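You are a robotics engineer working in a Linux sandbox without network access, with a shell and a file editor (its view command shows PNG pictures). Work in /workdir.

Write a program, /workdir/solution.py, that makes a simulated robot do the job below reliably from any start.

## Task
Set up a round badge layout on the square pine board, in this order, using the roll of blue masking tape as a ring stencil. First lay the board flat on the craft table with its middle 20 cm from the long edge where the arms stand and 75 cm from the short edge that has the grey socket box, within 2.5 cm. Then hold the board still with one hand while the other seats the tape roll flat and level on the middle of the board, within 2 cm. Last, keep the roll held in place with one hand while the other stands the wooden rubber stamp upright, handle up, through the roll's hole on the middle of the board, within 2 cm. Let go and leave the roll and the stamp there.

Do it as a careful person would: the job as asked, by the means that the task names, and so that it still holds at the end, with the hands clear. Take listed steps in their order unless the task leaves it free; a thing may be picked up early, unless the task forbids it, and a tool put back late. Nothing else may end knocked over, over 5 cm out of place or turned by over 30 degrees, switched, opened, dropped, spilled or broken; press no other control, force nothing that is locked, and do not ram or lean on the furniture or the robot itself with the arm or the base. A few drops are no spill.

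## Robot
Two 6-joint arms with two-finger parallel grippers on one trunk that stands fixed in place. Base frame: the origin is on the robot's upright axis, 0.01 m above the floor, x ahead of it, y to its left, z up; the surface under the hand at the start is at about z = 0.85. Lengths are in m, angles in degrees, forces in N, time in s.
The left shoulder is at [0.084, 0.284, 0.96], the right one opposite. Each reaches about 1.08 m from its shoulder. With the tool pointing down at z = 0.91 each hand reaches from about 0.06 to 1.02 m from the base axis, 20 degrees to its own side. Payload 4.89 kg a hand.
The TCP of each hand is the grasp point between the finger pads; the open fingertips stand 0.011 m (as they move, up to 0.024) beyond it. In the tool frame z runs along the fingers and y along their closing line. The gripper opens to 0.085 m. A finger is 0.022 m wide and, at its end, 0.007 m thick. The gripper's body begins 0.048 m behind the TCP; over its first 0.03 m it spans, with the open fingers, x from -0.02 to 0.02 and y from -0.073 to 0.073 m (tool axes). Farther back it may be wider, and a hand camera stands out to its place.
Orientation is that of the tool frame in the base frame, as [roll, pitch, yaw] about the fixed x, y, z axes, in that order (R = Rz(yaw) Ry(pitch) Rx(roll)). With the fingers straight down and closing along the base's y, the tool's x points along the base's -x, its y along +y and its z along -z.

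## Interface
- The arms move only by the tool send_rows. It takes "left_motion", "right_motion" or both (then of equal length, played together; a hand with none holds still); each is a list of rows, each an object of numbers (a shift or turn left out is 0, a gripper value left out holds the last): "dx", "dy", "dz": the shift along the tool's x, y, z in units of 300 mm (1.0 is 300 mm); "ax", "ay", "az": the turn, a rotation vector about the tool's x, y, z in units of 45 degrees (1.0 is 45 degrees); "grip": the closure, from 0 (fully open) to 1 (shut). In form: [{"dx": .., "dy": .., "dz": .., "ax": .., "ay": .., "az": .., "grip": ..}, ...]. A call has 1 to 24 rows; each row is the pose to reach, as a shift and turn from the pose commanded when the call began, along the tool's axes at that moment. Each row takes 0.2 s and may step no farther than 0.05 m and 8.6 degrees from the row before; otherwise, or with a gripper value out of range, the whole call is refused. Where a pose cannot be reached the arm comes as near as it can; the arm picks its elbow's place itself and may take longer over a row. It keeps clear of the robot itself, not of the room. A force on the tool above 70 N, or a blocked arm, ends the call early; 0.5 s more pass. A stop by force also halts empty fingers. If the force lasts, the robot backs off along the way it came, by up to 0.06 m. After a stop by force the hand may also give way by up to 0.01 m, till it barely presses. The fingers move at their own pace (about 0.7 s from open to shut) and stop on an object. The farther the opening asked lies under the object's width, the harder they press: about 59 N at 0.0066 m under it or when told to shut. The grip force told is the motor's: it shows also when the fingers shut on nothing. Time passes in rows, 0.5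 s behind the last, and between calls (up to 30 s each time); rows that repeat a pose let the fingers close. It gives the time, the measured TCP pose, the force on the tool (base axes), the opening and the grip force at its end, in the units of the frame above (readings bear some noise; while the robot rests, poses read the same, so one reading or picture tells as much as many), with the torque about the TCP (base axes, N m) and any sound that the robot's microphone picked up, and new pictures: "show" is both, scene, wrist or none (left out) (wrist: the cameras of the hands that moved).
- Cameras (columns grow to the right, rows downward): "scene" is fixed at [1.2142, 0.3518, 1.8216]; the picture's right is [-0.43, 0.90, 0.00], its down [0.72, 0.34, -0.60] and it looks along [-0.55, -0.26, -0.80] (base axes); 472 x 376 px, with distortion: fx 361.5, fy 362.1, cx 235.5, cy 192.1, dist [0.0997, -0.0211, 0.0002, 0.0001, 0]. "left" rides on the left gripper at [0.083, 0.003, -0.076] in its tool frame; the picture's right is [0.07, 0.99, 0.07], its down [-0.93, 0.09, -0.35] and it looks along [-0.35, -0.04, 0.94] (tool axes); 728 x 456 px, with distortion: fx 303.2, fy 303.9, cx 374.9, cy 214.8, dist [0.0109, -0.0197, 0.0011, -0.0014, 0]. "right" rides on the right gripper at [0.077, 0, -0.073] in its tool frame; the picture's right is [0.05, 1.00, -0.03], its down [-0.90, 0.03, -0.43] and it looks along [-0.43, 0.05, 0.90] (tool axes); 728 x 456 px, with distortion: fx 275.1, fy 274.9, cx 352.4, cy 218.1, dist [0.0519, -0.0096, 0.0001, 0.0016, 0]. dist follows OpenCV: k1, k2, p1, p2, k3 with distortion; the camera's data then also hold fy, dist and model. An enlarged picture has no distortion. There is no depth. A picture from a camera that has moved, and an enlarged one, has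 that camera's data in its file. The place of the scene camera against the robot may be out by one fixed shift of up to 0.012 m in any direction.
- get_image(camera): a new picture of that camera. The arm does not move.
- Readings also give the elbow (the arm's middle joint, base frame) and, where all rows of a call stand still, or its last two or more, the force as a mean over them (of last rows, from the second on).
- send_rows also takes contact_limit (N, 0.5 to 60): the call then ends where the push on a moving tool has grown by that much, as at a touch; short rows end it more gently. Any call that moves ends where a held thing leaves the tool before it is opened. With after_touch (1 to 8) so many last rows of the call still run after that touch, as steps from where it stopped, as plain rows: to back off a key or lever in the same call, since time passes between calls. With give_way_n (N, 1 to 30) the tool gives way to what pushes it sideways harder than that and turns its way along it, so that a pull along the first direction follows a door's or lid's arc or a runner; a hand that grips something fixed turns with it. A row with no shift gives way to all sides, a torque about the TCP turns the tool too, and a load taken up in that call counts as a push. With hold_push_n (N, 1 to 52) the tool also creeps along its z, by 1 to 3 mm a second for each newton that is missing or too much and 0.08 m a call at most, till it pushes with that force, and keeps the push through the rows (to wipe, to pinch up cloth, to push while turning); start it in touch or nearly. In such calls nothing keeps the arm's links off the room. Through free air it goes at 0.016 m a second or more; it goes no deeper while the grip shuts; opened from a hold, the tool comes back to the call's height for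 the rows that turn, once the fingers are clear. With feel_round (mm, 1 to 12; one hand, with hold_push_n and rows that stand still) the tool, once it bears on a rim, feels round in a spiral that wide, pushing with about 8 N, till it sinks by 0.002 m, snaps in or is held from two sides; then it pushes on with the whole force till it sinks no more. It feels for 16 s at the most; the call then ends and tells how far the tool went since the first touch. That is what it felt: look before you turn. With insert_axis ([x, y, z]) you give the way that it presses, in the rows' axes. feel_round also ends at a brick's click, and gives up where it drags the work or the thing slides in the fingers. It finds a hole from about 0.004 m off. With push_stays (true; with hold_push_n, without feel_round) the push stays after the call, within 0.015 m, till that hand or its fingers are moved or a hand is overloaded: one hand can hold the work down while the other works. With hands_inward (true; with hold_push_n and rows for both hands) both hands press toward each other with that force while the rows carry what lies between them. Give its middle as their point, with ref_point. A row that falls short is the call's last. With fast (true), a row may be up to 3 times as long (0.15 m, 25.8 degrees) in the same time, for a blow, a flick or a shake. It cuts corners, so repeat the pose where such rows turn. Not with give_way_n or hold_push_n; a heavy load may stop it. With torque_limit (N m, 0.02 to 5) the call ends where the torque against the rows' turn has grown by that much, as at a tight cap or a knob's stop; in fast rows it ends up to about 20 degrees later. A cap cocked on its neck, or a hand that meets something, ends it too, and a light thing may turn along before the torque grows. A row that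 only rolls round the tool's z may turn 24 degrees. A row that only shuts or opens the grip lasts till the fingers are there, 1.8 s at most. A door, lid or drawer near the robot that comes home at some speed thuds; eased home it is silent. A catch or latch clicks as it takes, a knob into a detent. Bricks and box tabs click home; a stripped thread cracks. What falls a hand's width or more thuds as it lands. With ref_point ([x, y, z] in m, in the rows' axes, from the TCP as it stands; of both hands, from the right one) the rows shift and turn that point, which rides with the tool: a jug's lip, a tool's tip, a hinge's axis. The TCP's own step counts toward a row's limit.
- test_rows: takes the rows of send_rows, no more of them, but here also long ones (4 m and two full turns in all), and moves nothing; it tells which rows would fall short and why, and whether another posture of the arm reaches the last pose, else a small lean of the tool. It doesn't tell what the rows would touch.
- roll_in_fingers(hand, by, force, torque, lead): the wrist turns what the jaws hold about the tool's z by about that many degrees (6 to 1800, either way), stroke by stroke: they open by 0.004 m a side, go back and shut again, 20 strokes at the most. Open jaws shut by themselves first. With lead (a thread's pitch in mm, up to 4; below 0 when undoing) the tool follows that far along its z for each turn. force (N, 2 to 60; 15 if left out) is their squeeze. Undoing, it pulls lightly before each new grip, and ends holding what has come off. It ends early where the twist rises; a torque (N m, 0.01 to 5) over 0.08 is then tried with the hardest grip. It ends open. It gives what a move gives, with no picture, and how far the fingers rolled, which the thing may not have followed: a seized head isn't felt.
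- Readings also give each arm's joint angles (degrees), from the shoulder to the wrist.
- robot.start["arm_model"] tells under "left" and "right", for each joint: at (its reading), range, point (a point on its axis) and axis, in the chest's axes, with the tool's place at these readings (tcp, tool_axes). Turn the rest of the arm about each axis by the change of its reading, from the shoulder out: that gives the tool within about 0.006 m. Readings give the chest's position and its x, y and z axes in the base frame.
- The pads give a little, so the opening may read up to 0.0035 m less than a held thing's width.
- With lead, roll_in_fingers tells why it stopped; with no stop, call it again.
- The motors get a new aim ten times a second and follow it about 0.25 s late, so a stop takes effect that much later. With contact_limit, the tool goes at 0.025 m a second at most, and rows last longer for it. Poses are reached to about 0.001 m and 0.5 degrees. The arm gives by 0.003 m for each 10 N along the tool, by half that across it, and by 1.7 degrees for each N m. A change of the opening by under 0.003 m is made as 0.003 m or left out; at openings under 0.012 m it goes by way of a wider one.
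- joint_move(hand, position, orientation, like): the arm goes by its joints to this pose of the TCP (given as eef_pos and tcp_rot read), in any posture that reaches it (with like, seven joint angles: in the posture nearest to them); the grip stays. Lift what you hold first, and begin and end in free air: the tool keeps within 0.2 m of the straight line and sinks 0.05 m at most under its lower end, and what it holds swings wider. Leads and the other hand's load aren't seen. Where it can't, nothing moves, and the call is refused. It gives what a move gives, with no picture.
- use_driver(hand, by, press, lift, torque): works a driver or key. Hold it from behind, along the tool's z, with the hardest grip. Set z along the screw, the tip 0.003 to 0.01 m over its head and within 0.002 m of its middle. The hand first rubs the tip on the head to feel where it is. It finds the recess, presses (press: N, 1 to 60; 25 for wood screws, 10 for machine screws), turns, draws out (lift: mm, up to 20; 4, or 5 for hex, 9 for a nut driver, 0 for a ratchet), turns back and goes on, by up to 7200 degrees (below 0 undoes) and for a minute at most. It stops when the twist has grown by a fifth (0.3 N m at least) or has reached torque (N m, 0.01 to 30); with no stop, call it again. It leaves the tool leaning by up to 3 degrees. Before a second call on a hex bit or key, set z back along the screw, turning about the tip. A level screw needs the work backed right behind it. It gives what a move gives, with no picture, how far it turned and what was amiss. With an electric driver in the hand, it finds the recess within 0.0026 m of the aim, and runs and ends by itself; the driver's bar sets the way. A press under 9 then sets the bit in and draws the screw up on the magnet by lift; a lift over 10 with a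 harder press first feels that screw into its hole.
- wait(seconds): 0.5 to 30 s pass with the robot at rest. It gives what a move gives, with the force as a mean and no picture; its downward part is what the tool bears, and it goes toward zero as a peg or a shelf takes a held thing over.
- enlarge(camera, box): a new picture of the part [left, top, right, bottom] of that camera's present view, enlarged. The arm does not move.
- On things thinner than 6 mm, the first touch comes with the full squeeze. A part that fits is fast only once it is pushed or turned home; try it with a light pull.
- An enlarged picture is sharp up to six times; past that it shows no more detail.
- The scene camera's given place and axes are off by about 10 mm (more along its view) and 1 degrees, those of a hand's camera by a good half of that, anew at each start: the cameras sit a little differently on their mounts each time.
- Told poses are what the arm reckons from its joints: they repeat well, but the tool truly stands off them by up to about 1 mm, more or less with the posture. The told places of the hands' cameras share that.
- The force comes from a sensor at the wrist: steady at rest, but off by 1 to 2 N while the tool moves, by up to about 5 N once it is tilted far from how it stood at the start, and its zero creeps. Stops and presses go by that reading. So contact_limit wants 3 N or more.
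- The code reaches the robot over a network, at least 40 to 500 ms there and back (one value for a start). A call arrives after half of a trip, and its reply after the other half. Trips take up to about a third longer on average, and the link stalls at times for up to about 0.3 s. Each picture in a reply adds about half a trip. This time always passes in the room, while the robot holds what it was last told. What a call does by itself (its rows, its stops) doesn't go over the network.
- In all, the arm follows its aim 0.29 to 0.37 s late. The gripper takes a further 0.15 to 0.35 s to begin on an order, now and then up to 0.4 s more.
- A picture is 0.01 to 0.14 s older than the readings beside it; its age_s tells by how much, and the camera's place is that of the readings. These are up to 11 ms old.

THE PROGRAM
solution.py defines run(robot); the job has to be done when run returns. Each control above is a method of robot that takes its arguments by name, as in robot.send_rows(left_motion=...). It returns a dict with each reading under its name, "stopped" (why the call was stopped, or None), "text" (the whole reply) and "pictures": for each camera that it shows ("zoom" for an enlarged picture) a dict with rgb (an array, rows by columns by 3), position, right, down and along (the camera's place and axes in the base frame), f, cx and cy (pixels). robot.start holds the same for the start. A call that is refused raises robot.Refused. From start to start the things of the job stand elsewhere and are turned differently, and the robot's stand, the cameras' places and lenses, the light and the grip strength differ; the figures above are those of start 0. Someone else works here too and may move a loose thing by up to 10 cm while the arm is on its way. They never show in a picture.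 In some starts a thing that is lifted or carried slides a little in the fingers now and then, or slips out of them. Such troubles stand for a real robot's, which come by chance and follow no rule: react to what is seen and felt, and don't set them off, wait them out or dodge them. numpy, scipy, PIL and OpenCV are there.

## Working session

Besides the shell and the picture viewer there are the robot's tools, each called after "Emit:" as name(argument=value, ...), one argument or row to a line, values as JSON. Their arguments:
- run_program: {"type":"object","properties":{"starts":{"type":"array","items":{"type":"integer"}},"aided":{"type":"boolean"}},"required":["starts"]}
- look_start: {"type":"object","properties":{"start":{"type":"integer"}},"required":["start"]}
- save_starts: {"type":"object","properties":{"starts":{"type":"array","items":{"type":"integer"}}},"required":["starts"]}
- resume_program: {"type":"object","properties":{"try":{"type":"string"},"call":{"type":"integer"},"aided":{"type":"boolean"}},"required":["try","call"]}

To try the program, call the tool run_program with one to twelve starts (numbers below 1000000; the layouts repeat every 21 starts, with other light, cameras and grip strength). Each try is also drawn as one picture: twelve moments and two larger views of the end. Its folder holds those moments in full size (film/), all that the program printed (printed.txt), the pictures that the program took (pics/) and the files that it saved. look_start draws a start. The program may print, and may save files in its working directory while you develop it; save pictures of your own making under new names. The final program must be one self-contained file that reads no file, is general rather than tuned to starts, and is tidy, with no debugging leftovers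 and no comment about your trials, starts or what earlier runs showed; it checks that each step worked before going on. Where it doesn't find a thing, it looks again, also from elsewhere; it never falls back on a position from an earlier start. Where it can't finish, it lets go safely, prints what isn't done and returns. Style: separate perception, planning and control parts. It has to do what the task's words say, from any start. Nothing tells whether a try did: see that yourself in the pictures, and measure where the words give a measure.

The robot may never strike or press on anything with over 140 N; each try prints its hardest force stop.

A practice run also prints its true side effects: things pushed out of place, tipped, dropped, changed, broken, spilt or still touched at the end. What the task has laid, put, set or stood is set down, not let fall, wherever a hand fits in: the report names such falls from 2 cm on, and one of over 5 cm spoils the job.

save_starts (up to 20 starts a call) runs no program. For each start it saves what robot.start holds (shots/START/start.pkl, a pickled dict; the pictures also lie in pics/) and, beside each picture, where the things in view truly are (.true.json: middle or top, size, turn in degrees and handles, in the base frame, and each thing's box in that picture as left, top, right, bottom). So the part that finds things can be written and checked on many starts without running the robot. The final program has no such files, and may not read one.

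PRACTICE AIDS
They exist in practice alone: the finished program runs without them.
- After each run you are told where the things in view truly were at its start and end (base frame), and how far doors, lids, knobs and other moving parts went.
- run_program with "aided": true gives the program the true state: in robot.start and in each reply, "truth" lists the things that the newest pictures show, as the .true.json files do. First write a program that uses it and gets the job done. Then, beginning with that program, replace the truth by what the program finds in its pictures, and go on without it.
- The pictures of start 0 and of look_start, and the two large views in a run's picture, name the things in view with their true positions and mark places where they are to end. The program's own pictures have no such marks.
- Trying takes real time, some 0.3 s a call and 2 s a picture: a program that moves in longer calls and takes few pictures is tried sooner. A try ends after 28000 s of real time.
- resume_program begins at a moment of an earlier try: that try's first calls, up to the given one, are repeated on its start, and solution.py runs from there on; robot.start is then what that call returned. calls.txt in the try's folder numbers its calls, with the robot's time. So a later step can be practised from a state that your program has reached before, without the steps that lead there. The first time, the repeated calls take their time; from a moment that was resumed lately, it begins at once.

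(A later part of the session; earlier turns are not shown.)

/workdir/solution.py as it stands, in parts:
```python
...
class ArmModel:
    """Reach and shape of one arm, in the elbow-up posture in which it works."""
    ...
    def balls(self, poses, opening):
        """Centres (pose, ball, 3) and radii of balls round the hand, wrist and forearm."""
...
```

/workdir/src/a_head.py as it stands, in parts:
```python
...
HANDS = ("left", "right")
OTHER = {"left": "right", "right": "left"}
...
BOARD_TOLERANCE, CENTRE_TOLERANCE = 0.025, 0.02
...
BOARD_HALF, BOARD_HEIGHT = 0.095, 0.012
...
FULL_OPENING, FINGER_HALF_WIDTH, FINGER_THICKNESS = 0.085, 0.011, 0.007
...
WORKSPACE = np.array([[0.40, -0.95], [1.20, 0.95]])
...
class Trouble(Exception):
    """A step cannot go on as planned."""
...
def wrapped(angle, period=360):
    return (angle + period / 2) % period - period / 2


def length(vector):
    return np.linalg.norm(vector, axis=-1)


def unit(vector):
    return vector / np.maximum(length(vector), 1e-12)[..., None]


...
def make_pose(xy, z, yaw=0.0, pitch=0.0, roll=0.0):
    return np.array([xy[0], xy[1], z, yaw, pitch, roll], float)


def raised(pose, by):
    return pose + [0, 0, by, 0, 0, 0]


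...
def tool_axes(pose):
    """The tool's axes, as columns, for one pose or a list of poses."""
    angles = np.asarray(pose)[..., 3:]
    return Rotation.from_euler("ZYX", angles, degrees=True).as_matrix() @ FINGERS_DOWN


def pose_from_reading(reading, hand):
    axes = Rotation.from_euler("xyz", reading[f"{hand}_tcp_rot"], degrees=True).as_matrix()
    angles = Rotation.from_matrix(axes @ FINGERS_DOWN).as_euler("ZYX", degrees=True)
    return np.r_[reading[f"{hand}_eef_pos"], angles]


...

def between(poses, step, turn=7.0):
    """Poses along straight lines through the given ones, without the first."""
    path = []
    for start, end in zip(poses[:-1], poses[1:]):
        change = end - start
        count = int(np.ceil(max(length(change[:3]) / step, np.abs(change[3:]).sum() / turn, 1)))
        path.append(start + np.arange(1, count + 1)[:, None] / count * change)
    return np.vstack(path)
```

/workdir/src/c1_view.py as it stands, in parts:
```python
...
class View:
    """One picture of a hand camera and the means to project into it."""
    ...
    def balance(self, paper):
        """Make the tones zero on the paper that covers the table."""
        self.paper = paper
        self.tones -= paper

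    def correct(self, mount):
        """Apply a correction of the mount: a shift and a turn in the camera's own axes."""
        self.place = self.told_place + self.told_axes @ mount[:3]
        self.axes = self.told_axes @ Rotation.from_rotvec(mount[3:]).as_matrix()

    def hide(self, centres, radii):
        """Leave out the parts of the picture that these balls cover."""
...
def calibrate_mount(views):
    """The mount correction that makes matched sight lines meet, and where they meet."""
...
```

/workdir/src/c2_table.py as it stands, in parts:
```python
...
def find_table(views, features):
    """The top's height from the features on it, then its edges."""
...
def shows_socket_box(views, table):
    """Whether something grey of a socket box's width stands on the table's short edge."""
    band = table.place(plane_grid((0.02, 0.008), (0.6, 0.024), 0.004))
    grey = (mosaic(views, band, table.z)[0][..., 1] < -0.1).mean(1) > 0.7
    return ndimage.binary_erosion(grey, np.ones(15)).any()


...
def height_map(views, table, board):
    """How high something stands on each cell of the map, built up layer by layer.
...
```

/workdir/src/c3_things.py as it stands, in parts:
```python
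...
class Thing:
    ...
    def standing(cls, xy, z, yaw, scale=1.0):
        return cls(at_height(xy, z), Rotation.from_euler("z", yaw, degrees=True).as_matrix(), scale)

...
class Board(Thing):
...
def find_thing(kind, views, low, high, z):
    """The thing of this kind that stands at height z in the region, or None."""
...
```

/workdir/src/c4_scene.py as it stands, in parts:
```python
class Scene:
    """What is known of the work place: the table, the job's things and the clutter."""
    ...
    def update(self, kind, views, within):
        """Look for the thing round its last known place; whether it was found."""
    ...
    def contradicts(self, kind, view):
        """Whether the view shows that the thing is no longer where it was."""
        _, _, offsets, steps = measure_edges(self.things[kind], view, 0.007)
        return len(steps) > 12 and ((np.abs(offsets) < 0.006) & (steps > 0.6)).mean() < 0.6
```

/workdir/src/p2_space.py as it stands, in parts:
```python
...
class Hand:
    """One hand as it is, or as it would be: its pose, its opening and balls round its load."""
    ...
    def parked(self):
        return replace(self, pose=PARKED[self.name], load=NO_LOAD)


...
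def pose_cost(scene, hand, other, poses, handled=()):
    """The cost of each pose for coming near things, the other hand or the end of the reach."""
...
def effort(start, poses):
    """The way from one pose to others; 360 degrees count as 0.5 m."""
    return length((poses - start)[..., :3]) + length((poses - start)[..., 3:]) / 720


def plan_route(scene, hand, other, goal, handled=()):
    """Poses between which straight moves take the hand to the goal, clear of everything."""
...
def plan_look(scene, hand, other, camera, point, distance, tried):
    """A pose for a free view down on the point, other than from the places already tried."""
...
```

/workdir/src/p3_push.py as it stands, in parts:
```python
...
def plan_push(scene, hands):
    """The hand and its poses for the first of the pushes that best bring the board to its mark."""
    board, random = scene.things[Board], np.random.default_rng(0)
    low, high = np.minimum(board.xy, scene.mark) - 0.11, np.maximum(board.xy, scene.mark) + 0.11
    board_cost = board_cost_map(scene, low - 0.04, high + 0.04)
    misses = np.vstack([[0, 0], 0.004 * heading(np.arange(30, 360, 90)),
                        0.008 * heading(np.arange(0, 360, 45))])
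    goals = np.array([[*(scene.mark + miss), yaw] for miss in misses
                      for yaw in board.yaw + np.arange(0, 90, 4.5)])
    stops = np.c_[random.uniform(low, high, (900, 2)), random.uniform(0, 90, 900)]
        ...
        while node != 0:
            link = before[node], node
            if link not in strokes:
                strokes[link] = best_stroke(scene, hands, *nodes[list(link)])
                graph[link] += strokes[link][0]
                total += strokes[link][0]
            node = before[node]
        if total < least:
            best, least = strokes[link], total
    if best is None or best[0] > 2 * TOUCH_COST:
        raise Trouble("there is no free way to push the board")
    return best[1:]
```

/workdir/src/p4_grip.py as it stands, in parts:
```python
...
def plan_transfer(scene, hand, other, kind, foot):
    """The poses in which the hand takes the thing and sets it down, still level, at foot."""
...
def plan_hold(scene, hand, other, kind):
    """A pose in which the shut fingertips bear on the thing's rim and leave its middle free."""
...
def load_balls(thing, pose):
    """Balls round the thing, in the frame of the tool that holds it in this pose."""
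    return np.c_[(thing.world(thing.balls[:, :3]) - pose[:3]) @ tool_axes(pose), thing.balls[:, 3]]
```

View /workdir/view/a.png

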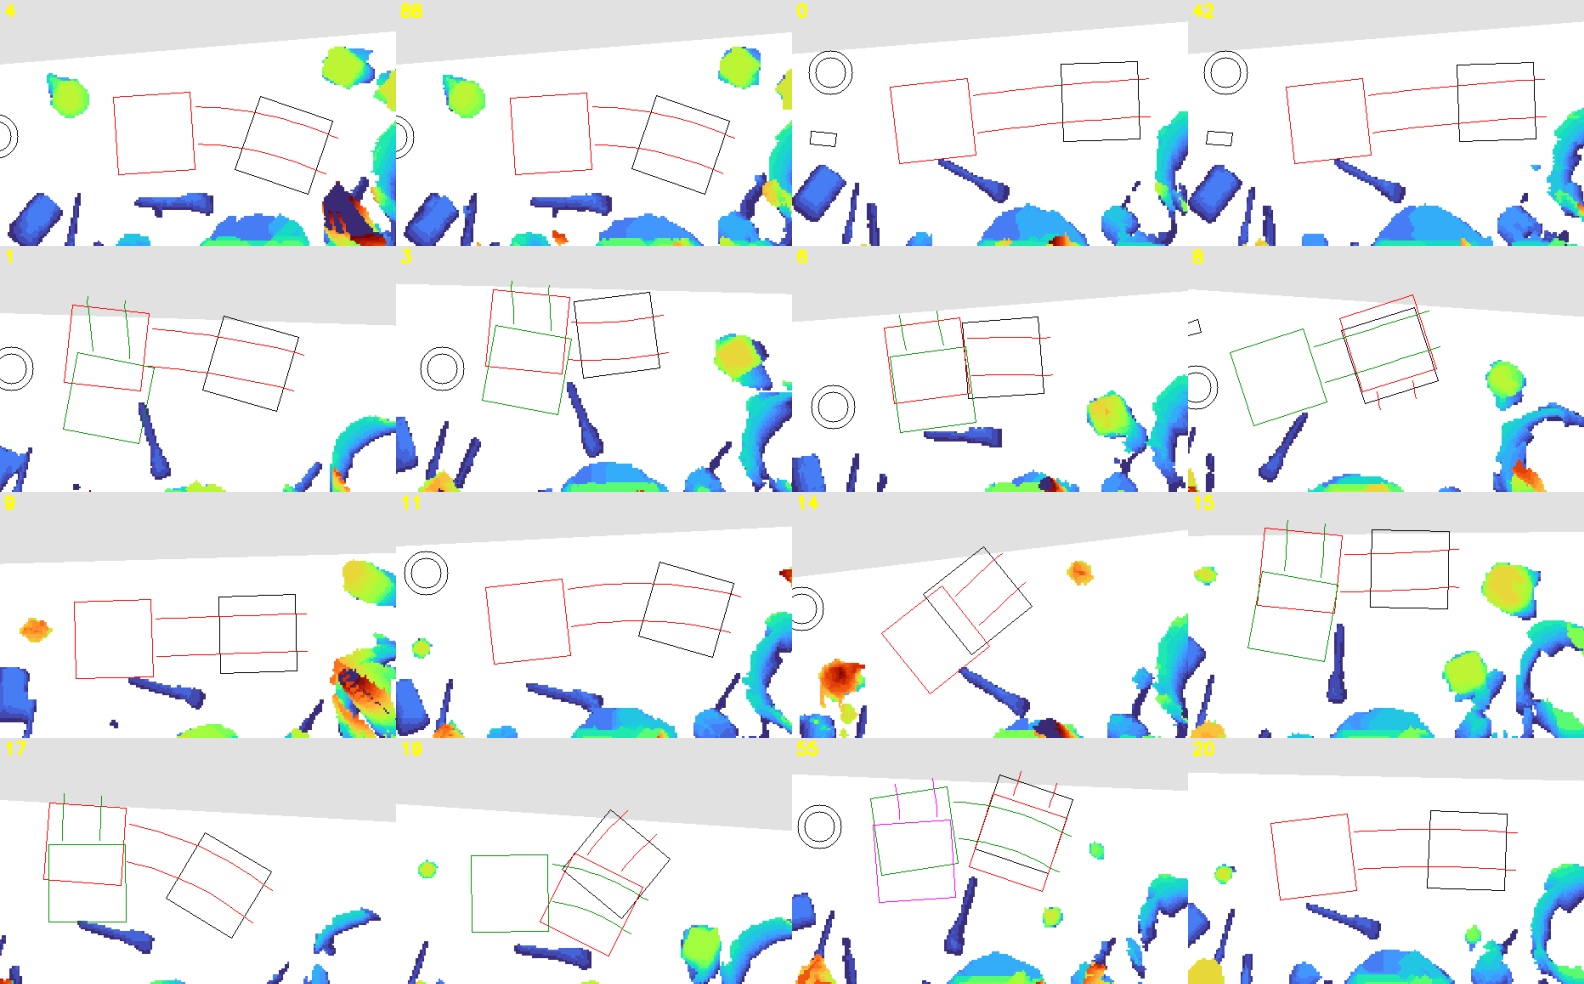

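```bash
cd /workdir
python - <<'E'
s=open('/workdir/src/c1_view.py').read()
s=s.rstrip('\n')+'''


class Camera:
    """A hand's camera, calibrated from a series of its own views."""

    def __init__(self, views):
        self.views = views
        self.mount, self.features = calibrate_mount(views)
        axes = tool_axes(views[0].pose)
        self.eye = (views[0].place - views[0].pose[:3]) @ axes
        # The middle of that part of the picture which the fingers leave free.
        self.sight = views[0].axes @ unit(np.array([0, -0.12, 1])) @ axes

    def adjust(self, view):
        view.correct(self.mount)
        view.balance(np.median([each.paper for each in self.views], 0))


'''
open('/workdir/src/c1_view.py','w').write(s)
E
cat > src/r1_motion.py <<'E'
# ======================================================================================
# Control
# ======================================================================================

MOST_ROWS, ROW_SHIFT, ROW_TURN = 24, 0.3, 45
FREE_STEP, CARRY_STEP, GUARDED_STEP, FEELING_STEP = 0.035, 0.02, 0.005, 0.0015
LIGHT_TOUCH = 4.5


class Arms:
    """Moves the hands and keeps their state up to date."""

    def __init__(self, robot):
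        self.robot, self.reading = robot, robot.start
        self.hands = {name: Hand(name, ArmModel(robot.start, name), np.zeros(6), 0.0, NO_LOAD)
                      for name in HANDS}
        self.read(robot.start)

    def read(self, reading):
        self.reading = reading
        for name, hand in self.hands.items():
            pose = pose_from_reading(reading, name)
            pose[3] = hand.pose[3] + wrapped(pose[3] - hand.pose[3])
            hand.pose, hand.opening = pose, np.clip(reading[f"{name}_width"], 0, FULL_OPENING)

    def force(self, hand):
        return np.array(self.reading[f"{hand.name}_ft_force"])

    def torque(self, hand):
        return np.array(self.reading[f"{hand.name}_ft_torque"])

    def play(self, paths, opening=None, **options):
        """Send each named hand through its poses; why it was stopped, or None."""
        for first in range(0, max(map(len, paths.values())), MOST_ROWS):
            motions = {}
            for name, path in paths.items():
                start, poses = self.hands[name].pose, path[first:first + MOST_ROWS]
                shifts = (poses[:, :3] - start[:3]) @ tool_axes(start) / ROW_SHIFT
                turns = Rotation.from_matrix(tool_axes(start).T @ tool_axes(poses))
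                values = np.c_[shifts, turns.as_rotvec(degrees=True) / ROW_TURN].tolist()
                grip = {} if opening is None else {"grip": float(1 - opening / FULL_OPENING)}
                motions[f"{name}_motion"] = [dict(zip(("dx", "dy", "dz", "ax", "ay", "az"), row), **grip)
                                             for row in values]
            self.read(self.robot.send_rows(**motions, **options))
            if self.reading["stopped"]:
                return self.reading["stopped"]
            for name, path in paths.items():
                miss = self.hands[name].pose - path[:first + MOST_ROWS][-1]
                if "hold_push_n" not in options and (length(miss[:3]) > 0.012 or length(miss[3:]) > 2):
                    return f"the {name} hand fell short"
        return None

    def move(self, hand, poses, step=FREE_STEP, **options):
        path = between(np.vstack([hand.pose, poses]), step)
        return self.play({hand.name: np.vstack([path, path[-1]])}, **options)

    def move_both(self, poses):
        starts = np.array([self.hands[name].pose for name in HANDS])
        count = max(len(between(pair, FREE_STEP)) for pair in np.stack([starts, poses], 1))
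        parts = np.r_[np.arange(1, count + 1) / count, 1][:, None]
        return self.play({name: start + parts * (end - start)
                          for name, start, end in zip(HANDS, starts, poses)})

    def stay(self, hand, rows, **options):
        return self.play({hand.name: np.tile(hand.pose, (rows, 1))}, **options)

    def set_opening(self, hand, opening):
        if abs(hand.opening - opening) > 0.003:
            self.stay(hand, 3, opening=opening)

    def lower(self, hand, pose, beyond):
        """Go down to the pose and so far beyond; how far above it a touch came, or None."""
        slowly = between(np.array([raised(pose, 0.007), raised(pose, -beyond)]), FEELING_STEP)
        path = np.vstack([between(np.array([hand.pose, raised(pose, hand.pose[2] - pose[2]),
                                            raised(pose, 0.007)]), GUARDED_STEP), slowly])
        if self.play({hand.name: path}, contact_limit=LIGHT_TOUCH):
            return hand.pose[2] - pose[2]
        return None

    def lift(self, hand, by):
        return self.move(hand, raised(hand.pose, by), 0.01)

    def picture(self, hand):
        picture = self.robot.get_image(camera=hand.name)["pictures"][hand.name]
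        view = View(picture, hand.name, hand.pose, hand.opening)
        other = self.hands[OTHER[hand.name]]
        (centres,), radii = other.balls(other.pose)
        view.hide(centres, radii + 0.004)
        return view


E
cat > src/r2_job.py <<'E'
# Poses of the left and the right hand that show the table's near half from all sides.
SURVEY = np.array([
    [[0.66, 0.76, 1.20, -15, 5, 0], [0.66, -0.02, 1.20, -15, 5, 0]],
    [[0.62, 0.55, 1.20, 0, 0, 0], [0.62, -0.15, 1.20, 0, 0, 0]],
    [[0.64, 0.33, 1.20, 0, 10, 0], [0.64, -0.35, 1.20, 0, 10, 0]],
    [[0.62, 0.10, 1.20, 10, -8, 0], [0.62, -0.58, 1.20, 10, -8, 0]],
    [[0.75, 0.05, 1.19, 70, 15, -10], [0.75, -0.65, 1.19, 60, 10, -10]],
    [[0.88, 0.10, 1.19, 125, 30, -10], [0.90, -0.60, 1.19, 120, 25, -10]],
    [[0.93, 0.33, 1.19, 135, 30, -10], [0.93, -0.35, 1.19, 140, 30, -10]],
    [[0.85, 0.58, 1.19, 90, 10, -18], [0.86, -0.15, 1.19, 110, 15, -22]],
    [[0.76, 0.45, 1.19, 20, 0, 0], [0.76, -0.30, 1.19, 20, 0, 0]],
])
SURVEY_SHIFTS = np.array([[0, 0], [-0.05, 0.07], [-0.04, -0.09]])
LOOK_DISTANCE = {Board: 0.29, Roll: 0.2, Stamp: 0.22}
HOLDING_FORCE, JAM_FORCE = 8, 15
MOST_SETBACKS = 10


class Job:
    """The steps of the job; each checks its own outcome."""

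    def __init__(self, robot):
        self.arms = Arms(robot)
        self.hands = self.arms.hands
        self.scene, self.cameras, self.holder = None, {}, None

    def other(self, hand):
        return self.hands[OTHER[hand.name]]

    def nearer_hand(self, xy):
        return min(self.hands.values(), key=lambda hand: length(xy - hand.arm.base[:2]))

    # Getting about

    def travel(self, hand, goal, carried=()):
        route = plan_route(self.scene, hand, self.other(hand), goal, carried)
        stopped = self.arms.move(hand, route[1:], CARRY_STEP if carried else FREE_STEP)
        if stopped:
            raise Trouble(stopped)

    def park(self, hand):
        if effort(hand.pose, PARKED[hand.name]) > 0.02:
            self.travel(hand, PARKED[hand.name])

    # Looking

    def sweep(self, shift):
        """Views of both hands' cameras from high above everything on the table."""
        self.arms.move_both([make_pose(self.hands[name].pose, SURVEY[0, 0, 2]) for name in HANDS])
        views = []
        for poses in SURVEY + make_pose(shift, 0):
            self.arms.move_both(poses)
            views += [self.arms.picture(hand) for hand in self.hands.values()]
        return views

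    def survey(self):
        views = []
        for shift in SURVEY_SHIFTS:
            views = self.sweep(shift)
            self.cameras = {name: Camera([view for view in views if view.hand == name]) for name in HANDS}
            table = find_table(views, self.cameras["right"].features)
            if table is None or not shows_socket_box(views, table):
                continue
            things = {kind: find_thing(kind, views, *WORKSPACE, table.z) for kind in (Board, Roll, Stamp)}
            if all(things.values()):
                self.scene = Scene(table, things, height_map(views, table, things[Board]))
                return
        raise Trouble("the table's corner, the board, the roll or the stamp was not found")

    def view(self, hand):
        view = self.arms.picture(hand)
        self.cameras[hand.name].adjust(view)
        return view

    def locate(self, hand, kind):
        """Measure where the thing is now; look from other places until it is found."""
        views = []
        for farther, within in ((0, 0.03), (0.08, 0.14), (0.08, 0.2), (0.12, 0.3), (0.12, 0.3)):
            self.travel(hand, plan_look(self.scene, hand, self.other(hand), self.cameras[hand.name],
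                                        self.scene.things[kind].foot, LOOK_DISTANCE[kind] + farther,
                                        [view.place for view in views]))
            views.append(self.view(hand))
            if self.scene.update(kind, views[-1:], within):
                return self.scene.things[kind]
        raise Trouble(f"the {kind.name} was not found again")

    # Step 1: the board

    def push_board(self):
        """Make one push toward the mark; returns the hand that made it."""
        name, stroke = plan_push(self.scene, self.hands)
        hand = self.hands[name]
        self.park(self.other(hand))
        self.arms.set_opening(hand, FULL_OPENING)
        self.travel(hand, raised(stroke[0], PUSH_HOVER))
        touch = self.arms.lower(hand, stroke[0], 0.005) or 0.0
        if touch < BOARD_HEIGHT / 2:
            stroke = raised(stroke, touch + PUSH_GAP)
            self.arms.move(hand, stroke[0])
            if not self.scene.contradicts(Board, self.view(hand)):
                self.arms.move(hand, stroke[1:], 0.02, contact_limit=JAM_FORCE)
                self.arms.move(hand, hand.pose + make_pose(0.008 * unit(stroke[-2, :2] - stroke[-1, :2]), 0.002))
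        self.arms.lift(hand, PUSH_HOVER)
        return hand

    def lay_board(self):
        for _ in range(10):
            if length(self.scene.things[Board].xy - self.scene.mark) < 0.55 * BOARD_TOLERANCE:
                return
            self.locate(self.push_board(), Board)
        raise Trouble("the board does not come to its mark")

    # Holding and carrying

    def hold(self, hand, kind, worker_pose):
        """Press the thing down at its rim, where the other hand's work leaves room."""
        worker = replace(self.other(hand), pose=worker_pose, opening=HANDLING[Stamp].opening)
        pose = plan_hold(self.scene, hand, worker, kind)
        self.park(self.other(hand))
        self.arms.set_opening(hand, 0)
        self.travel(hand, raised(pose, HOLD_HOVER))
        unloaded = self.arms.force(hand)[2]
        self.holder = hand
        touch = self.arms.lower(hand, pose, 0.007)
        if touch is None or touch > 0.007:
            raise Trouble(f"the {kind.name} is not under the holding hand")
        self.arms.stay(hand, 5, hold_push_n=HOLDING_FORCE, push_stays=True,
                       insert_axis=(-tool_axes(hand.pose)[2]).tolist())
        if self.arms.force(hand)[2] - unloaded < HOLDING_FORCE / 3:
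            raise Trouble(f"the {kind.name} is not held")

    def stop_holding(self):
        if self.holder:
            self.arms.lift(self.holder, HOLD_HOVER)
            self.holder = None

    def take(self, hand, kind, foot):
        """Grip the thing for setting it down at foot; returns the hand's pose for that."""
        handling = HANDLING[kind]
        self.arms.set_opening(hand, handling.opening)
        for _ in range(6):
            expected = self.scene.things[kind]
            pick, place = plan_transfer(self.scene, hand, self.other(hand), kind, foot)
            self.travel(hand, raised(pick, handling.empty_hover))
            if not self.scene.update(kind, [self.view(hand)], 0.12):
                self.locate(hand, kind)
                continue
            shift = self.scene.things[kind].foot - expected.foot
            if length(shift) > 0.007:
                continue
            pick[:3] += shift
            if (self.arms.lower(hand, pick, 0) or 0) < 0.005:
                self.arms.set_opening(hand, 0)
                if abs(hand.opening - handling.width) < 0.007:
                    hand.load = load_balls(self.scene.things[kind], hand.pose)
                    return raised(place, hand.pose[2] - pick[2])
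                self.arms.set_opening(hand, handling.opening)
            self.arms.move(hand, raised(pick, handling.empty_hover), CARRY_STEP)
        raise Trouble(f"the {kind.name} could not be gripped")

    def bring(self, hand, kind, foot):
        """Fetch the thing, set it down at foot and let go of it."""
        handling = HANDLING[kind]
        place = self.take(hand, kind, foot)
        stopped = self.arms.lift(hand, 0.025)
        if stopped:
            raise Trouble(stopped)
        self.travel(hand, raised(place, handling.loaded_hover), (kind,))
        touch = self.arms.lower(hand, place, 0.008)
        if touch is None or touch > 0.012:
            raise Trouble(f"the {kind.name} does not come down on the board")
        self.arms.set_opening(hand, handling.opening)
        hand.load = NO_LOAD
        self.scene.things[kind] = replace(self.scene.things[kind], foot=foot)
        self.arms.lift(hand, handling.empty_hover)

    # Steps 2 and 3: the roll and the stamp

    def seat_roll(self):
        worker, middle = self.nearer_hand(self.scene.things[Roll].xy), self.scene.board_middle
        holder = self.other(worker)
        self.hold(holder, Board, plan_transfer(self.scene, worker, holder.parked(), Roll, middle)[1])
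        self.bring(worker, Roll, middle)
        if length(self.locate(worker, Roll).foot - middle) > CENTRE_TOLERANCE / 2:
            raise Trouble("the roll is off the board's middle")
        self.stop_holding()

    def stand_stamp(self):
        worker, hole = self.nearer_hand(self.scene.things[Stamp].xy), self.scene.things[Roll].foot
        holder = self.other(worker)
        self.hold(holder, Roll, plan_transfer(self.scene, worker, holder.parked(), Stamp, hole)[1])
        self.bring(worker, Stamp, self.locate(worker, Roll).foot)
        if length(self.locate(worker, Stamp).foot - self.scene.board_middle) > 0.75 * CENTRE_TOLERANCE:
            raise Trouble("the stamp is off the board's middle")
        self.park(worker)
        self.stop_holding()
        self.park(holder)


def run(robot):
    job = Job(robot)
    try:
        job.survey()
        job.lay_board()
        job.seat_roll()
        job.stand_stamp()
    except Trouble as trouble:
        print("Not done:", trouble)
E
cat > dev/tail.py <<'E'


# ---- development only ----
import pickle as _pk, traceback as _tb, time as _tm
_L=open('log.txt','w');_V=[];_T={};_N={Board:'square pine plaque',Roll:'masking tape',Stamp:'rubber stamp'};_J=[];_C=[0];_U=[]
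np.set_printoptions(suppress=True,precision=3,linewidth=200)
def _log(*a): print(*a,file=_L,flush=True)
class _R:
    def __init__(s,r): s.r=r;s.start=r.start;s.Refused=r.Refused
    def __getattr__(s,n):
        def f(**k):
            r=getattr(s.r,n)(**k);_C[0]+=1
            for t in r.get('truth') or []: _T[t['name']]=dict(t,call=_C[0])
            hs=[h for h in HANDS if h+'_motion' in k]
            if len(hs)==1:
                h=hs[0];o={a:b for a,b in k.items() if 'motion' not in a and a!='insert_axis'}
                _log(f"  #{_C[0]} t{r['time_s']} {h[0]} n{len(k[h+'_motion'])} g{k[h+'_motion'][0].get('grip','')!s:.4} {o or ''} {pose_from_reading(r,h)} w{r[h+'_width']} F{r[h+'_ft_force']} T{r[h+'_ft_torque']} oF{r[OTHER[h]+'_ft_force'][2]} {r['stopped'] or ''}")
            return r
        return f
def _err(k,q):
    t=_T.get(_N[k])
    s=f'{k.name} {q.foot} yaw {q.yaw:.0f} s{q.scale:.3f} q{q.support:.2f}'
    if t: s+=f" err {((q.xy-t['centre'][:2])*1000).round(1)} {0 if k is Roll else wrapped(q.yaw-t['yaw'],90 if k is Board else 180):.0f}d tilt {t.get('tilt')} age {_C[0]-t['call']}"
    return s
def _wrap(c,n,after=None):
    g=getattr(c,n)
    def f(s,*a,**k):
        if not after: _log(n,*[getattr(x,'name','') for x in a])
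        try: r=g(s,*a,**k)
        except Trouble as e: _log('TROUBLE in',n,e);raise
        if after: after(s,r,*a)
        return r
    setattr(c,n,f)
for _n in ('survey','lay_board','push_board','seat_roll','stand_stamp','hold','take','bring','locate','park'): _wrap(Job,_n)
def _upd(s,r,k,v,*a):
    _log(f'SEE v{len(_V)-1}',_err(k,s.things[k]) if r else k.name+' NOT FOUND');_U.append((len(_V)-1,k.__name__,r,s.things[k].__dict__.copy()))
_wrap(Scene,'update',_upd)
_wrap(Scene,'contradicts',lambda s,r,k,v:_log(f'CONTRA v{len(_V)-1}',r,_err(k,s.things[k])))
_wrap(Scene,'__init__',lambda s,r,t,th,H:(_J.append((t.__dict__.copy(),{k.__name__:q.__dict__.copy() for k,q in th.items()},H)),_log('SCENE',t,'mark',s.mark,*[_err(k,q) for k,q in th.items()])))
_wrap(Arms,'lower',lambda s,r,*a:_log('TOUCH',r and round(r*1000,1)))
_wrap(View,'__init__',lambda s,r,p,h,pose,o:_V.append((s,p,dict(_T),_C[0])))
_run=run
def run(robot):
    t=_tm.process_time()
    try: _run(_R(robot))
    finally:
        _log('cpu',_tm.process_time()-t)
        _pk.dump(dict(views=[dict(picture=p,hand=v.hand,pose=v.pose,opening=v.opening,place=v.place,axes=v.axes,paper=v.paper,hidden=np.packbits(v.hidden,axis=1),truth=t,call=c) for v,p,t,c in _V],scene=_J,updates=_U,start={k:v for k,v in robot.start.items() if k!='pictures'}),open('dbg.pkl','wb'))
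E
cat > dev/build.sh <<'E'
#!/bin/bash
# build.sh [dev]  -> solution.py
cd /workdir; cat src/*.py > solution.py; [ "$1" = dev ] && cat dev/tail.py >> solution.py
python -m py_compile solution.py && rm -rf __pycache__; wc -l solution.py
E
chmod +x dev/build.sh; sed -i 's/def between(poses, step, turn=7.0)/def between(poses, step, turn=6.0)/' src/a_head.py; dev/build.sh dev
```

```text
1459 solution.py
```

Emit:
run_program(
  starts=[5,1],
  aided=true,
)

```text
start 5: the program ran to its end; ended at 200 s after 79 calls; force stops 0; side effects: none; picture: runs/014_start5/film.png
truly, at the start (base frame, m): square pine plaque middle [0.716, 0.112, 0.875], turned -118.0 degrees; table front strip top [0.745, 0.016, 0.869], turned -95.0 degrees; masking tape middle [0.71, -0.225, 0.881], turned -121.0 degrees; rubber stamp middle [0.802, -0.544, 0.908], turned -78.0 degrees
truly, at the end (base frame, m): square pine plaque middle [0.824, 0.032, 0.875], turned -127.0 degrees; table front strip top [0.745, 0.016, 0.869], turned -95.0 degrees; masking tape middle [0.815, 0.031, 0.893], turned -120.0 degrees; rubber stamp middle [0.815, 0.03, 0.92], turned 13.0 degrees
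truly, parts that move: heat tool switch slides from 0 (shut) to 9 (open) mm: 0 at the start, 0 to 0 on the way, 0 at the end

start 1: the program ran to its end; ended at 93 s after 47 calls; force stops 0; side effects: none; picture: runs/014_start1/film.png
truly, at the start (base frame, m): square pine plaque middle [0.738, 0.362, 0.858], turned 164.0 degrees; table front strip top [0.747, 0.007, 0.852], turned -92.0 degrees; masking tape middle [0.751, -0.222, 0.865], turned 112.0 degrees; rubber stamp middle [0.755, -0.399, 0.891], turned -93.0 degrees
truly, at the end (base frame, m): square pine plaque middle [0.685, 0.011, 0.858], turned 173.0 degrees; table front strip top [0.747, 0.007, 0.852], turned -92.0 degrees; masking tape middle [0.751, -0.222, 0.865], turned 112.0 degrees; rubber stamp middle [0.755, -0.399, 0.891], turned -93.0 degrees; wide flat glue brush middle [0.923, 0.12, 0.859], turned 17.0 degrees; short speckled paper offcut middle [1.028, 0.505, 0.853], its own corners [[1.076, 0.477, 0.853], [0.998, 0.532, 0.853], [0.981, 0.531, 0.853], [1.07, 0.467, 0.853]], 100% lying open
truly, parts that move: heat tool switch slides from 0 (shut) to 9 (open) mm: 0 at the start, 0 to 0 on the way, 0 at the end
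Not done: the board was not found again
```

```bash
cd /workdir; wc -l src/*; cut -c1-230 runs/014_start5/log.txt; grep -v '^  #' runs/014_start1/log.txt | cut -c1-200
```

```text
  148 src/a_head.py
  139 src/c1_view.py
  163 src/c2_table.py
  256 src/c3_things.py
   50 src/c4_scene.py
   53 src/p1_arm.py
  105 src/p2_space.py
  120 src/p3_push.py
   78 src/p4_grip.py
   91 src/r1_motion.py
  208 src/r2_job.py
 1411 total
survey
SCENE Table(corner=array([ 0.561, -0.703]), yaw=np.float64(-4.599999999999781), z=np.float64(0.8689999999999902)) mark [0.821 0.028] board [0.715 0.11  0.869] yaw 62 s0.995 q1.00 err [-0.9 -1.8] 0d tilt 0 age 0 tape roll [ 0.711 -
lay_board
push_board
park right
  #29 t54.1 r n11 g  [ 0.519 -0.44   1.189  0.1   -0.1   -0.3  ] w0.0853 F[0.3, 0.2, -0.4] T[-0.03, 0.05, 0.01] oF-0.5 
  #30 t58.1 l n15 g  [  0.619   0.18    0.929 -27.4     0.1    -0.1  ] w0.0853 F[-0.2, 0.1, -0.1] T[-0.01, -0.01, 0.01] oF-0.3 
  #31 t62.7 l n19 g {'contact_limit': 4.5} [  0.618   0.181   0.88  -27.9    -0.3     0.4  ] w0.0853 F[-0.4, -0.7, 1.2] T[0.06, -0.02, 0.01] oF-0.2 stopped in row 19 (left hand): the force on the tool changed by as much as was ask
TOUCH -0.2
  #32 t64.0 l n2 g  [  0.617   0.181   0.882 -27.9     0.1    -0.   ] w0.0853 F[-0.4, -0.1, -0.5] T[0.02, -0.05, 0.0] oF-0.3 
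CONTRA v18 False board [0.715 0.11  0.869] yaw 62 s0.995 q1.00 err [-0.9 -1.8] 0d tilt 0 age 0
  #34 t71.3 l n9 g {'contact_limit': 15} [  0.747   0.105   0.883 -36.6     0.     -0.5  ] w0.0853 F[-0.8, -0.3, -0.5] T[0.03, -0.11, 0.0] oF-0.1 
  #35 t72.6 l n2 g  [  0.741   0.11    0.885 -36.6     0.     -0.5  ] w0.0853 F[-0.2, -0.3, -0.4] T[0.05, -0.02, 0.01] oF-0.2 
  #36 t74.8 l n7 g  [  0.74    0.11    0.935 -36.6     0.     -0.5  ] w0.0853 F[-0.2, -0.1, -0.7] T[0.02, -0.01, -0.01] oF-0.3 
locate left board
  #37 t77.1 l n7 g  [  0.758   0.111   1.07  -30.     10.1     0.3  ] w0.0853 F[-0.6, -0.2, 0.0] T[0.03, -0.08, -0.03] oF-0.2 
SEE v19 board [0.817 0.031 0.869] yaw 53 s1.034 q0.89 err [-7.  -1.1] 0d tilt 0 age 0
seat_roll
hold left board 
park right
  #39 t80.6 l n3 g1.0  [  0.758   0.111   1.07  -30.     10.1     0.3  ] w0.0 F[-0.6, -0.4, 0.0] T[0.05, -0.08, -0.04] oF-0.3 
  #40 t84.1 l n13 g  [  0.818   0.136   0.951  -0.1    -0.2   -12.   ] w0.0 F[-0.5, -0.2, -0.1] T[0.02, -0.07, 0.05] oF0.0 
  #41 t88.5 l n19 g {'contact_limit': 4.5} [  0.817   0.135   0.905  -0.1     0.2   -12.1  ] w0.0 F[0.2, -0.3, 0.6] T[0.04, -0.03, 0.03] oF-0.1 stopped in row 18 (left hand): the force on the tool changed by as much as was asked; 
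TOUCH -0.7
  #42 t90.4 l n5 g {'hold_push_n': 8, 'push_stays': True} [  0.817   0.135   0.905  -0.1     0.1   -12.1  ] w0.0 F[-2.1, 0.0, 7.2] T[0.03, -0.05, 0.05] oF-0.1 
bring right tape roll 
take right tape roll 
  #43 t92.5 r n3 g0.45  [ 0.519 -0.44   1.189  0.1   -0.1   -0.3  ] w0.0464 F[-0.1, -0.1, 0.0] T[0.01, -0.01, 0.0] oF7.2 
  #44 t96.4 r n15 g  [  0.672  -0.251   0.975 -59.8     9.9     0.   ] w0.0464 F[-0.5, -0.6, 0.4] T[0.1, -0.08, 0.0] oF8.7 
SEE v20 tape roll [ 0.709 -0.225  0.869] yaw -0 s1.004 q1.00 err [-0.6  0.3] 0d tilt 0 age 0
  #46 t101.7 r n20 g {'contact_limit': 4.5} [  0.669  -0.25    0.899 -60.3     9.9    -0.   ] w0.046 F[-0.4, -0.2, 0.3] T[0.02, -0.06, 0.01] oF7.4 
TOUCH None
  #47 t103.7 r n3 g1.0  [  0.669  -0.25    0.899 -60.3     9.9    -0.   ] w0.0196 F[-0.8, -0.4, 0.3] T[0.0, -0.05, 0.02] oF7.2 
  #48 t105.4 r n4 g  [  0.669  -0.25    0.924 -60.3     9.9    -0.   ] w0.0196 F[-0.2, -0.2, -1.1] T[0.04, 0.01, -0.02] oF7.3 
  #49 t111.1 r n17 g  [  0.777   0.005   0.938 -59.8    10.5     0.1  ] w0.0196 F[-0.7, -0.1, -0.6] T[0.0, -0.06, 0.01] oF7.2 
  #50 t114.7 r n16 g {'contact_limit': 4.5} [  0.777   0.005   0.911 -59.8     9.9    -0.1  ] w0.0196 F[-0.6, -0.4, 0.2] T[0.02, -0.08, 0.02] oF7.2 stopped in row 14 (right hand): the force on the tool changed by as much as was as
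TOUCH -0.5
  #51 t116.8 r n3 g0.45  [  0.777   0.005   0.911 -59.8     9.9    -0.1  ] w0.0456 F[-0.5, -0.4, 0.0] T[0.07, -0.06, 0.02] oF9.1 
  #52 t119.4 r n9 g  [  0.777   0.006   0.986 -59.8     9.9    -0.   ] w0.0456 F[-0.5, -0.3, 0.1] T[0.07, -0.06, -0.01] oF7.3 
locate right tape roll
  #53 t122.1 r n9 g  [  0.827  -0.028   0.987 -75.1    19.8     0.   ] w0.0456 F[-1.1, -0.1, 0.4] T[0.02, -0.14, -0.03] oF6.9 
SEE v21 tape roll [0.815 0.031 0.881] yaw 0 s0.998 q1.00 err [0.2 0.3] 0d tilt 0 age 0
  #55 t124.5 l n6 g  [  0.817   0.135   0.946  -0.1     0.2   -12.1  ] w0.0 F[-0.3, 0.2, -0.7] T[-0.03, -0.04, 0.02] oF0.5 
stand_stamp
hold left tape roll 
park right
  #56 t129.2 r n19 g  [ 0.518 -0.439  1.189 -0.3   -0.1   -0.1  ] w0.0456 F[-0.2, 0.3, -0.1] T[-0.06, 0.0, 0.0] oF-0.7 
  #57 t134.9 l n24 g  [  0.776   0.079   0.967 -91.8    -0.1    29.6  ] w0.0 F[1.8, -0.1, -2.0] T[0.02, 0.08, 0.01] oF-0.4 
  #58 t137.5 l n9 g  [   0.763    0.061    0.974 -120.       0.      41.7  ] w0.0 F[2.2, 0.7, -2.6] T[-0.17, 0.0, -0.1] oF-0.4 
  #59 t142.0 l n19 g {'contact_limit': 4.5} [   0.763    0.061    0.927 -120.       0.      42.3  ] w0.0 F[2.0, 0.7, -1.2] T[-0.18, -0.05, -0.09] oF-0.3 stopped in row 19 (left hand): the force on the tool changed by as much as wa
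TOUCH -1.6
  #60 t143.8 l n5 g {'hold_push_n': 8, 'push_stays': True} [   0.763    0.061    0.927 -120.       0.      42.8  ] w0.0 F[1.4, 1.4, 8.4] T[-0.3, -0.15, -0.12] oF-0.3 
locate right tape roll
  #61 t148.6 r n19 g  [  0.825  -0.027   0.986 -75.     19.7     0.1  ] w0.0456 F[-1.4, -0.4, 0.7] T[0.05, -0.22, -0.05] oF8.7 
SEE v22 tape roll [0.815 0.031 0.881] yaw 0 s0.997 q1.00 err [0.3 0.3] 0d tilt 0 age 0
bring right stamp 
take right stamp 
  #63 t150.5 r n3 g0.31  [  0.824  -0.027   0.987 -75.     19.7     0.2  ] w0.0576 F[-1.4, -0.5, 0.6] T[0.06, -0.21, -0.05] oF8.5 
  #64 t155.7 r n21 g  [   0.799   -0.545    0.998 -160.1     37.7     -0.4  ] w0.0576 F[1.4, -1.9, -1.0] T[0.27, 0.08, 0.21] oF8.7 
SEE v23 stamp [ 0.802 -0.544  0.869] yaw 102 s0.993 q0.81 err [0.1 0.4] 0d tilt 0 age 0
  #66 t160.6 r n18 g {'contact_limit': 4.5} [   0.798   -0.544    0.935 -160.5     38.2     -0.3  ] w0.0576 F[1.5, -1.8, -0.8] T[0.23, 0.08, 0.19] oF8.9 
TOUCH None
  #67 t162.7 r n3 g1.0  [   0.799   -0.544    0.935 -160.4     38.2     -0.1  ] w0.0308 F[1.6, -2.5, -0.6] T[0.34, 0.1, 0.27] oF8.6 
  #68 t164.3 r n4 g  [   0.798   -0.544    0.96  -160.3     38.2      0.   ] w0.0308 F[1.5, -2.2, -1.3] T[0.31, 0.05, 0.19] oF8.9 
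  #69 t171.2 r n24 g  [  0.819  -0.131   0.984 -92.2    42.8    -0.2  ] w0.0308 F[-0.8, -1.9, 0.8] T[0.13, -0.14, -0.06] oF8.6 
  #70 t174.0 r n10 g  [  0.817   0.028   0.991 -70.1    37.9    -0.   ] w0.0308 F[-1.5, -1.3, 1.3] T[0.03, -0.26, -0.15] oF8.8 
  #71 t178.3 r n20 g {'contact_limit': 4.5} [  0.817   0.028   0.947 -70.1    37.9     0.1  ] w0.0308 F[-1.4, -1.1, 1.7] T[0.04, -0.21, -0.13] oF8.6 stopped in row 18 (right hand): the force on the tool changed by as much as was a
TOUCH -0.2
  #72 t180.3 r n3 g0.31  [  0.816   0.028   0.948 -69.6    37.9     0.1  ] w0.0584 F[-1.7, -1.2, 1.8] T[0.03, -0.25, -0.14] oF8.5 
  #73 t182.8 r n8 g  [  0.817   0.028   1.012 -69.6    37.9     0.1  ] w0.0584 F[-2.0, -1.1, 1.2] T[0.04, -0.28, -0.18] oF8.7 
locate right stamp
  #74 t185.1 r n7 g  [  0.825  -0.028   1.007 -75.2    20.2    -0.1  ] w0.0584 F[-0.9, -0.8, 0.7] T[0.11, -0.15, -0.03] oF8.4 
SEE v24 stamp [0.816 0.031 0.881] yaw 13 s0.990 q0.82 err [0.9 1.1] -0d tilt 0 age 0
park right
  #76 t190.4 r n19 g  [ 0.519 -0.439  1.19  -0.3   -0.1   -0.1  ] w0.0584 F[-0.2, -0.1, 0.0] T[0.04, -0.02, 0.01] oF8.8 
  #77 t192.4 l n6 g  [   0.764    0.061    0.966 -120.       0.      42.2  ] w0.0 F[2.2, 0.6, -2.6] T[-0.16, -0.01, -0.11] oF0.2 
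park left
  #78 t198.1 l n24 g  [  0.564   0.373   1.15  -21.7    -0.1     7.5  ] w0.0 F[-0.1, -0.3, -0.5] T[0.05, -0.02, -0.01] oF-0.2 
  #79 t200.3 l n7 g  [ 0.52   0.439  1.19  -0.1    0.1    0.   ] w0.0 F[0.3, -0.1, -0.2] T[0.02, 0.03, 0.0] oF0.1 
cpu 16.61891628
survey
SCENE Table(corner=array([ 0.597, -0.719]), yaw=np.float64(-1.8999999999997428), z=np.float64(0.852499999999992)) mark [0.822 0.024] board [0.737 0.362 0.852] yaw 74 s0.992 q1.00 err [-1.2  0.1] -0d t
lay_board
push_board
park right
TOUCH 0.1
CONTRA v18 False board [0.737 0.362 0.852] yaw 74 s0.992 q1.00 err [-1.2  0.1] -0d tilt 0 age 0
locate left board
SEE v19 board NOT FOUND
SEE v20 board NOT FOUND
SEE v21 board NOT FOUND
SEE v22 board NOT FOUND
SEE v23 board NOT FOUND
TROUBLE in locate the board was not found again
TROUBLE in lay_board the board was not found again
cpu 15.762837809
```

View /workdir/runs/014_start5/film.png

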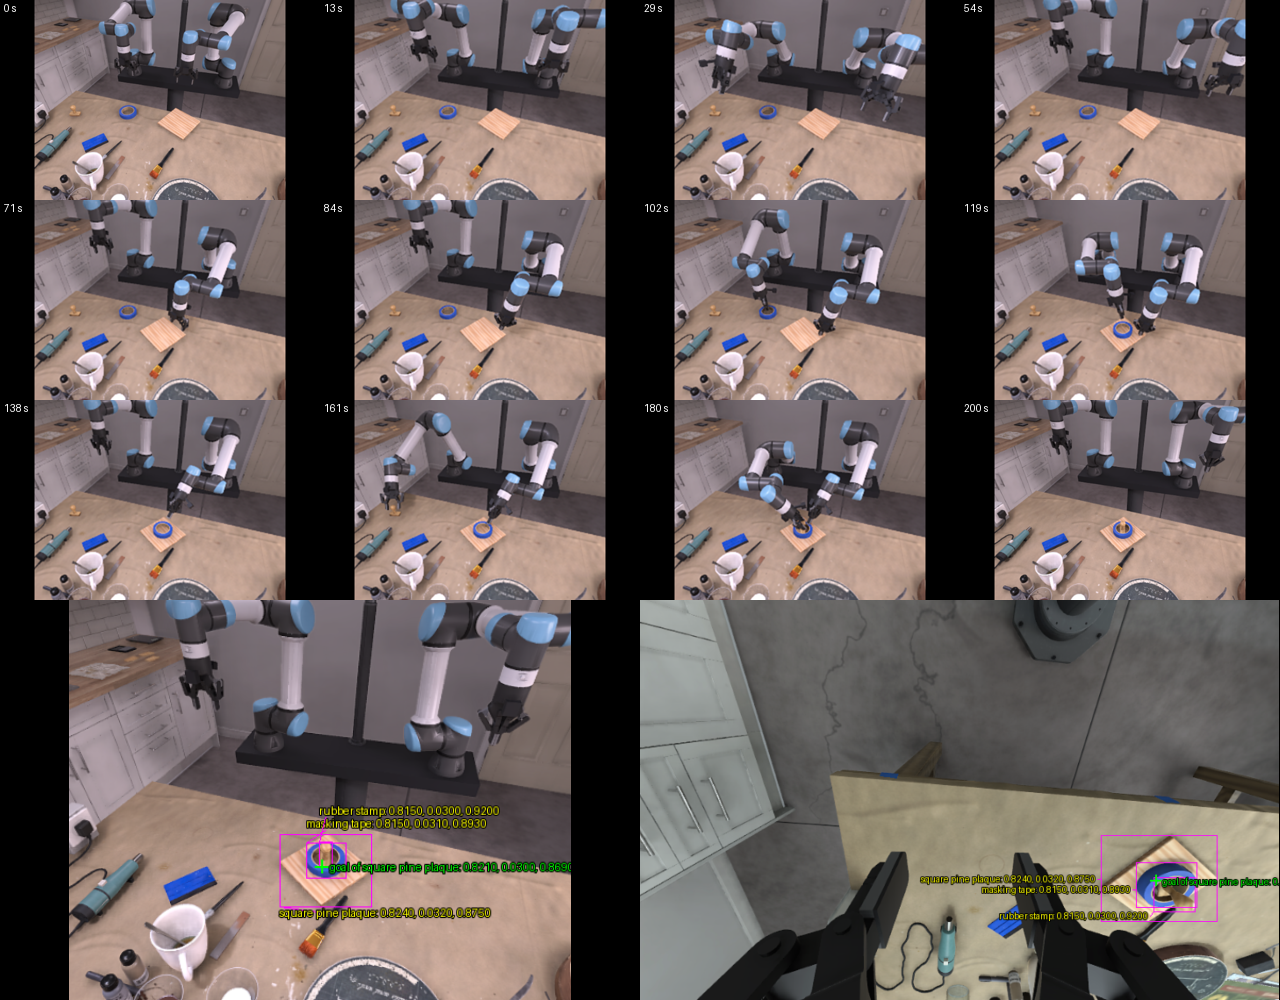

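```bash
cd /workdir && python - <<'E'
s=open('src/p3_push.py').read()
s=s.replace('''"""The hand and its poses for the first of the pushes that best bring the board to its mark."""''','''"""The first of the pushes that best bring the board to its mark: hand, poses and outcome."""''')
s=s.replace("best, least = strokes[link], total","best, least = link, total")
s=s.replace('''    if best is None or best[0] > 2 * TOUCH_COST:
        raise Trouble("there is no free way to push the board")
    return best[1:]
''','''    if best is None or strokes[best][0] > 2 * TOUCH_COST:
        raise Trouble("there is no free way to push the board")
    end = nodes[best[1]]
    return *strokes[best][1:], Board.standing(end[:2], scene.table.z, end[2], board.scale)
''')
open('src/p3_push.py','w').write(s)
s=open('src/r2_job.py').read()
s=s.replace("name, stroke = plan_push","name, stroke, outcome = plan_push")
s=s.replace('''contact_limit=JAM_FORCE)
''','''contact_limit=JAM_FORCE)
                self.scene.things[Board] = outcome
''')
open('src/r2_job.py','w').write(s)
s=open('dev/tail.py').read()
s=s.replace("_run=run\n",'''_pr=plan_route
def plan_route(scene,hand,other,goal,handled=()):
    r=_pr(scene,hand,other,goal,handled);c=pose_cost(scene,hand,other,between(r,.01),handled)
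    if c.max()>1: _log(f'ROUTE cost {c[0]:.1f} max {c.max():.1f} end {c[-1]:.1f}')
    return r
_run=run
''')
open('dev/tail.py','w').write(s)
E
dev/build.sh dev
```

```text
1466 solution.py
```

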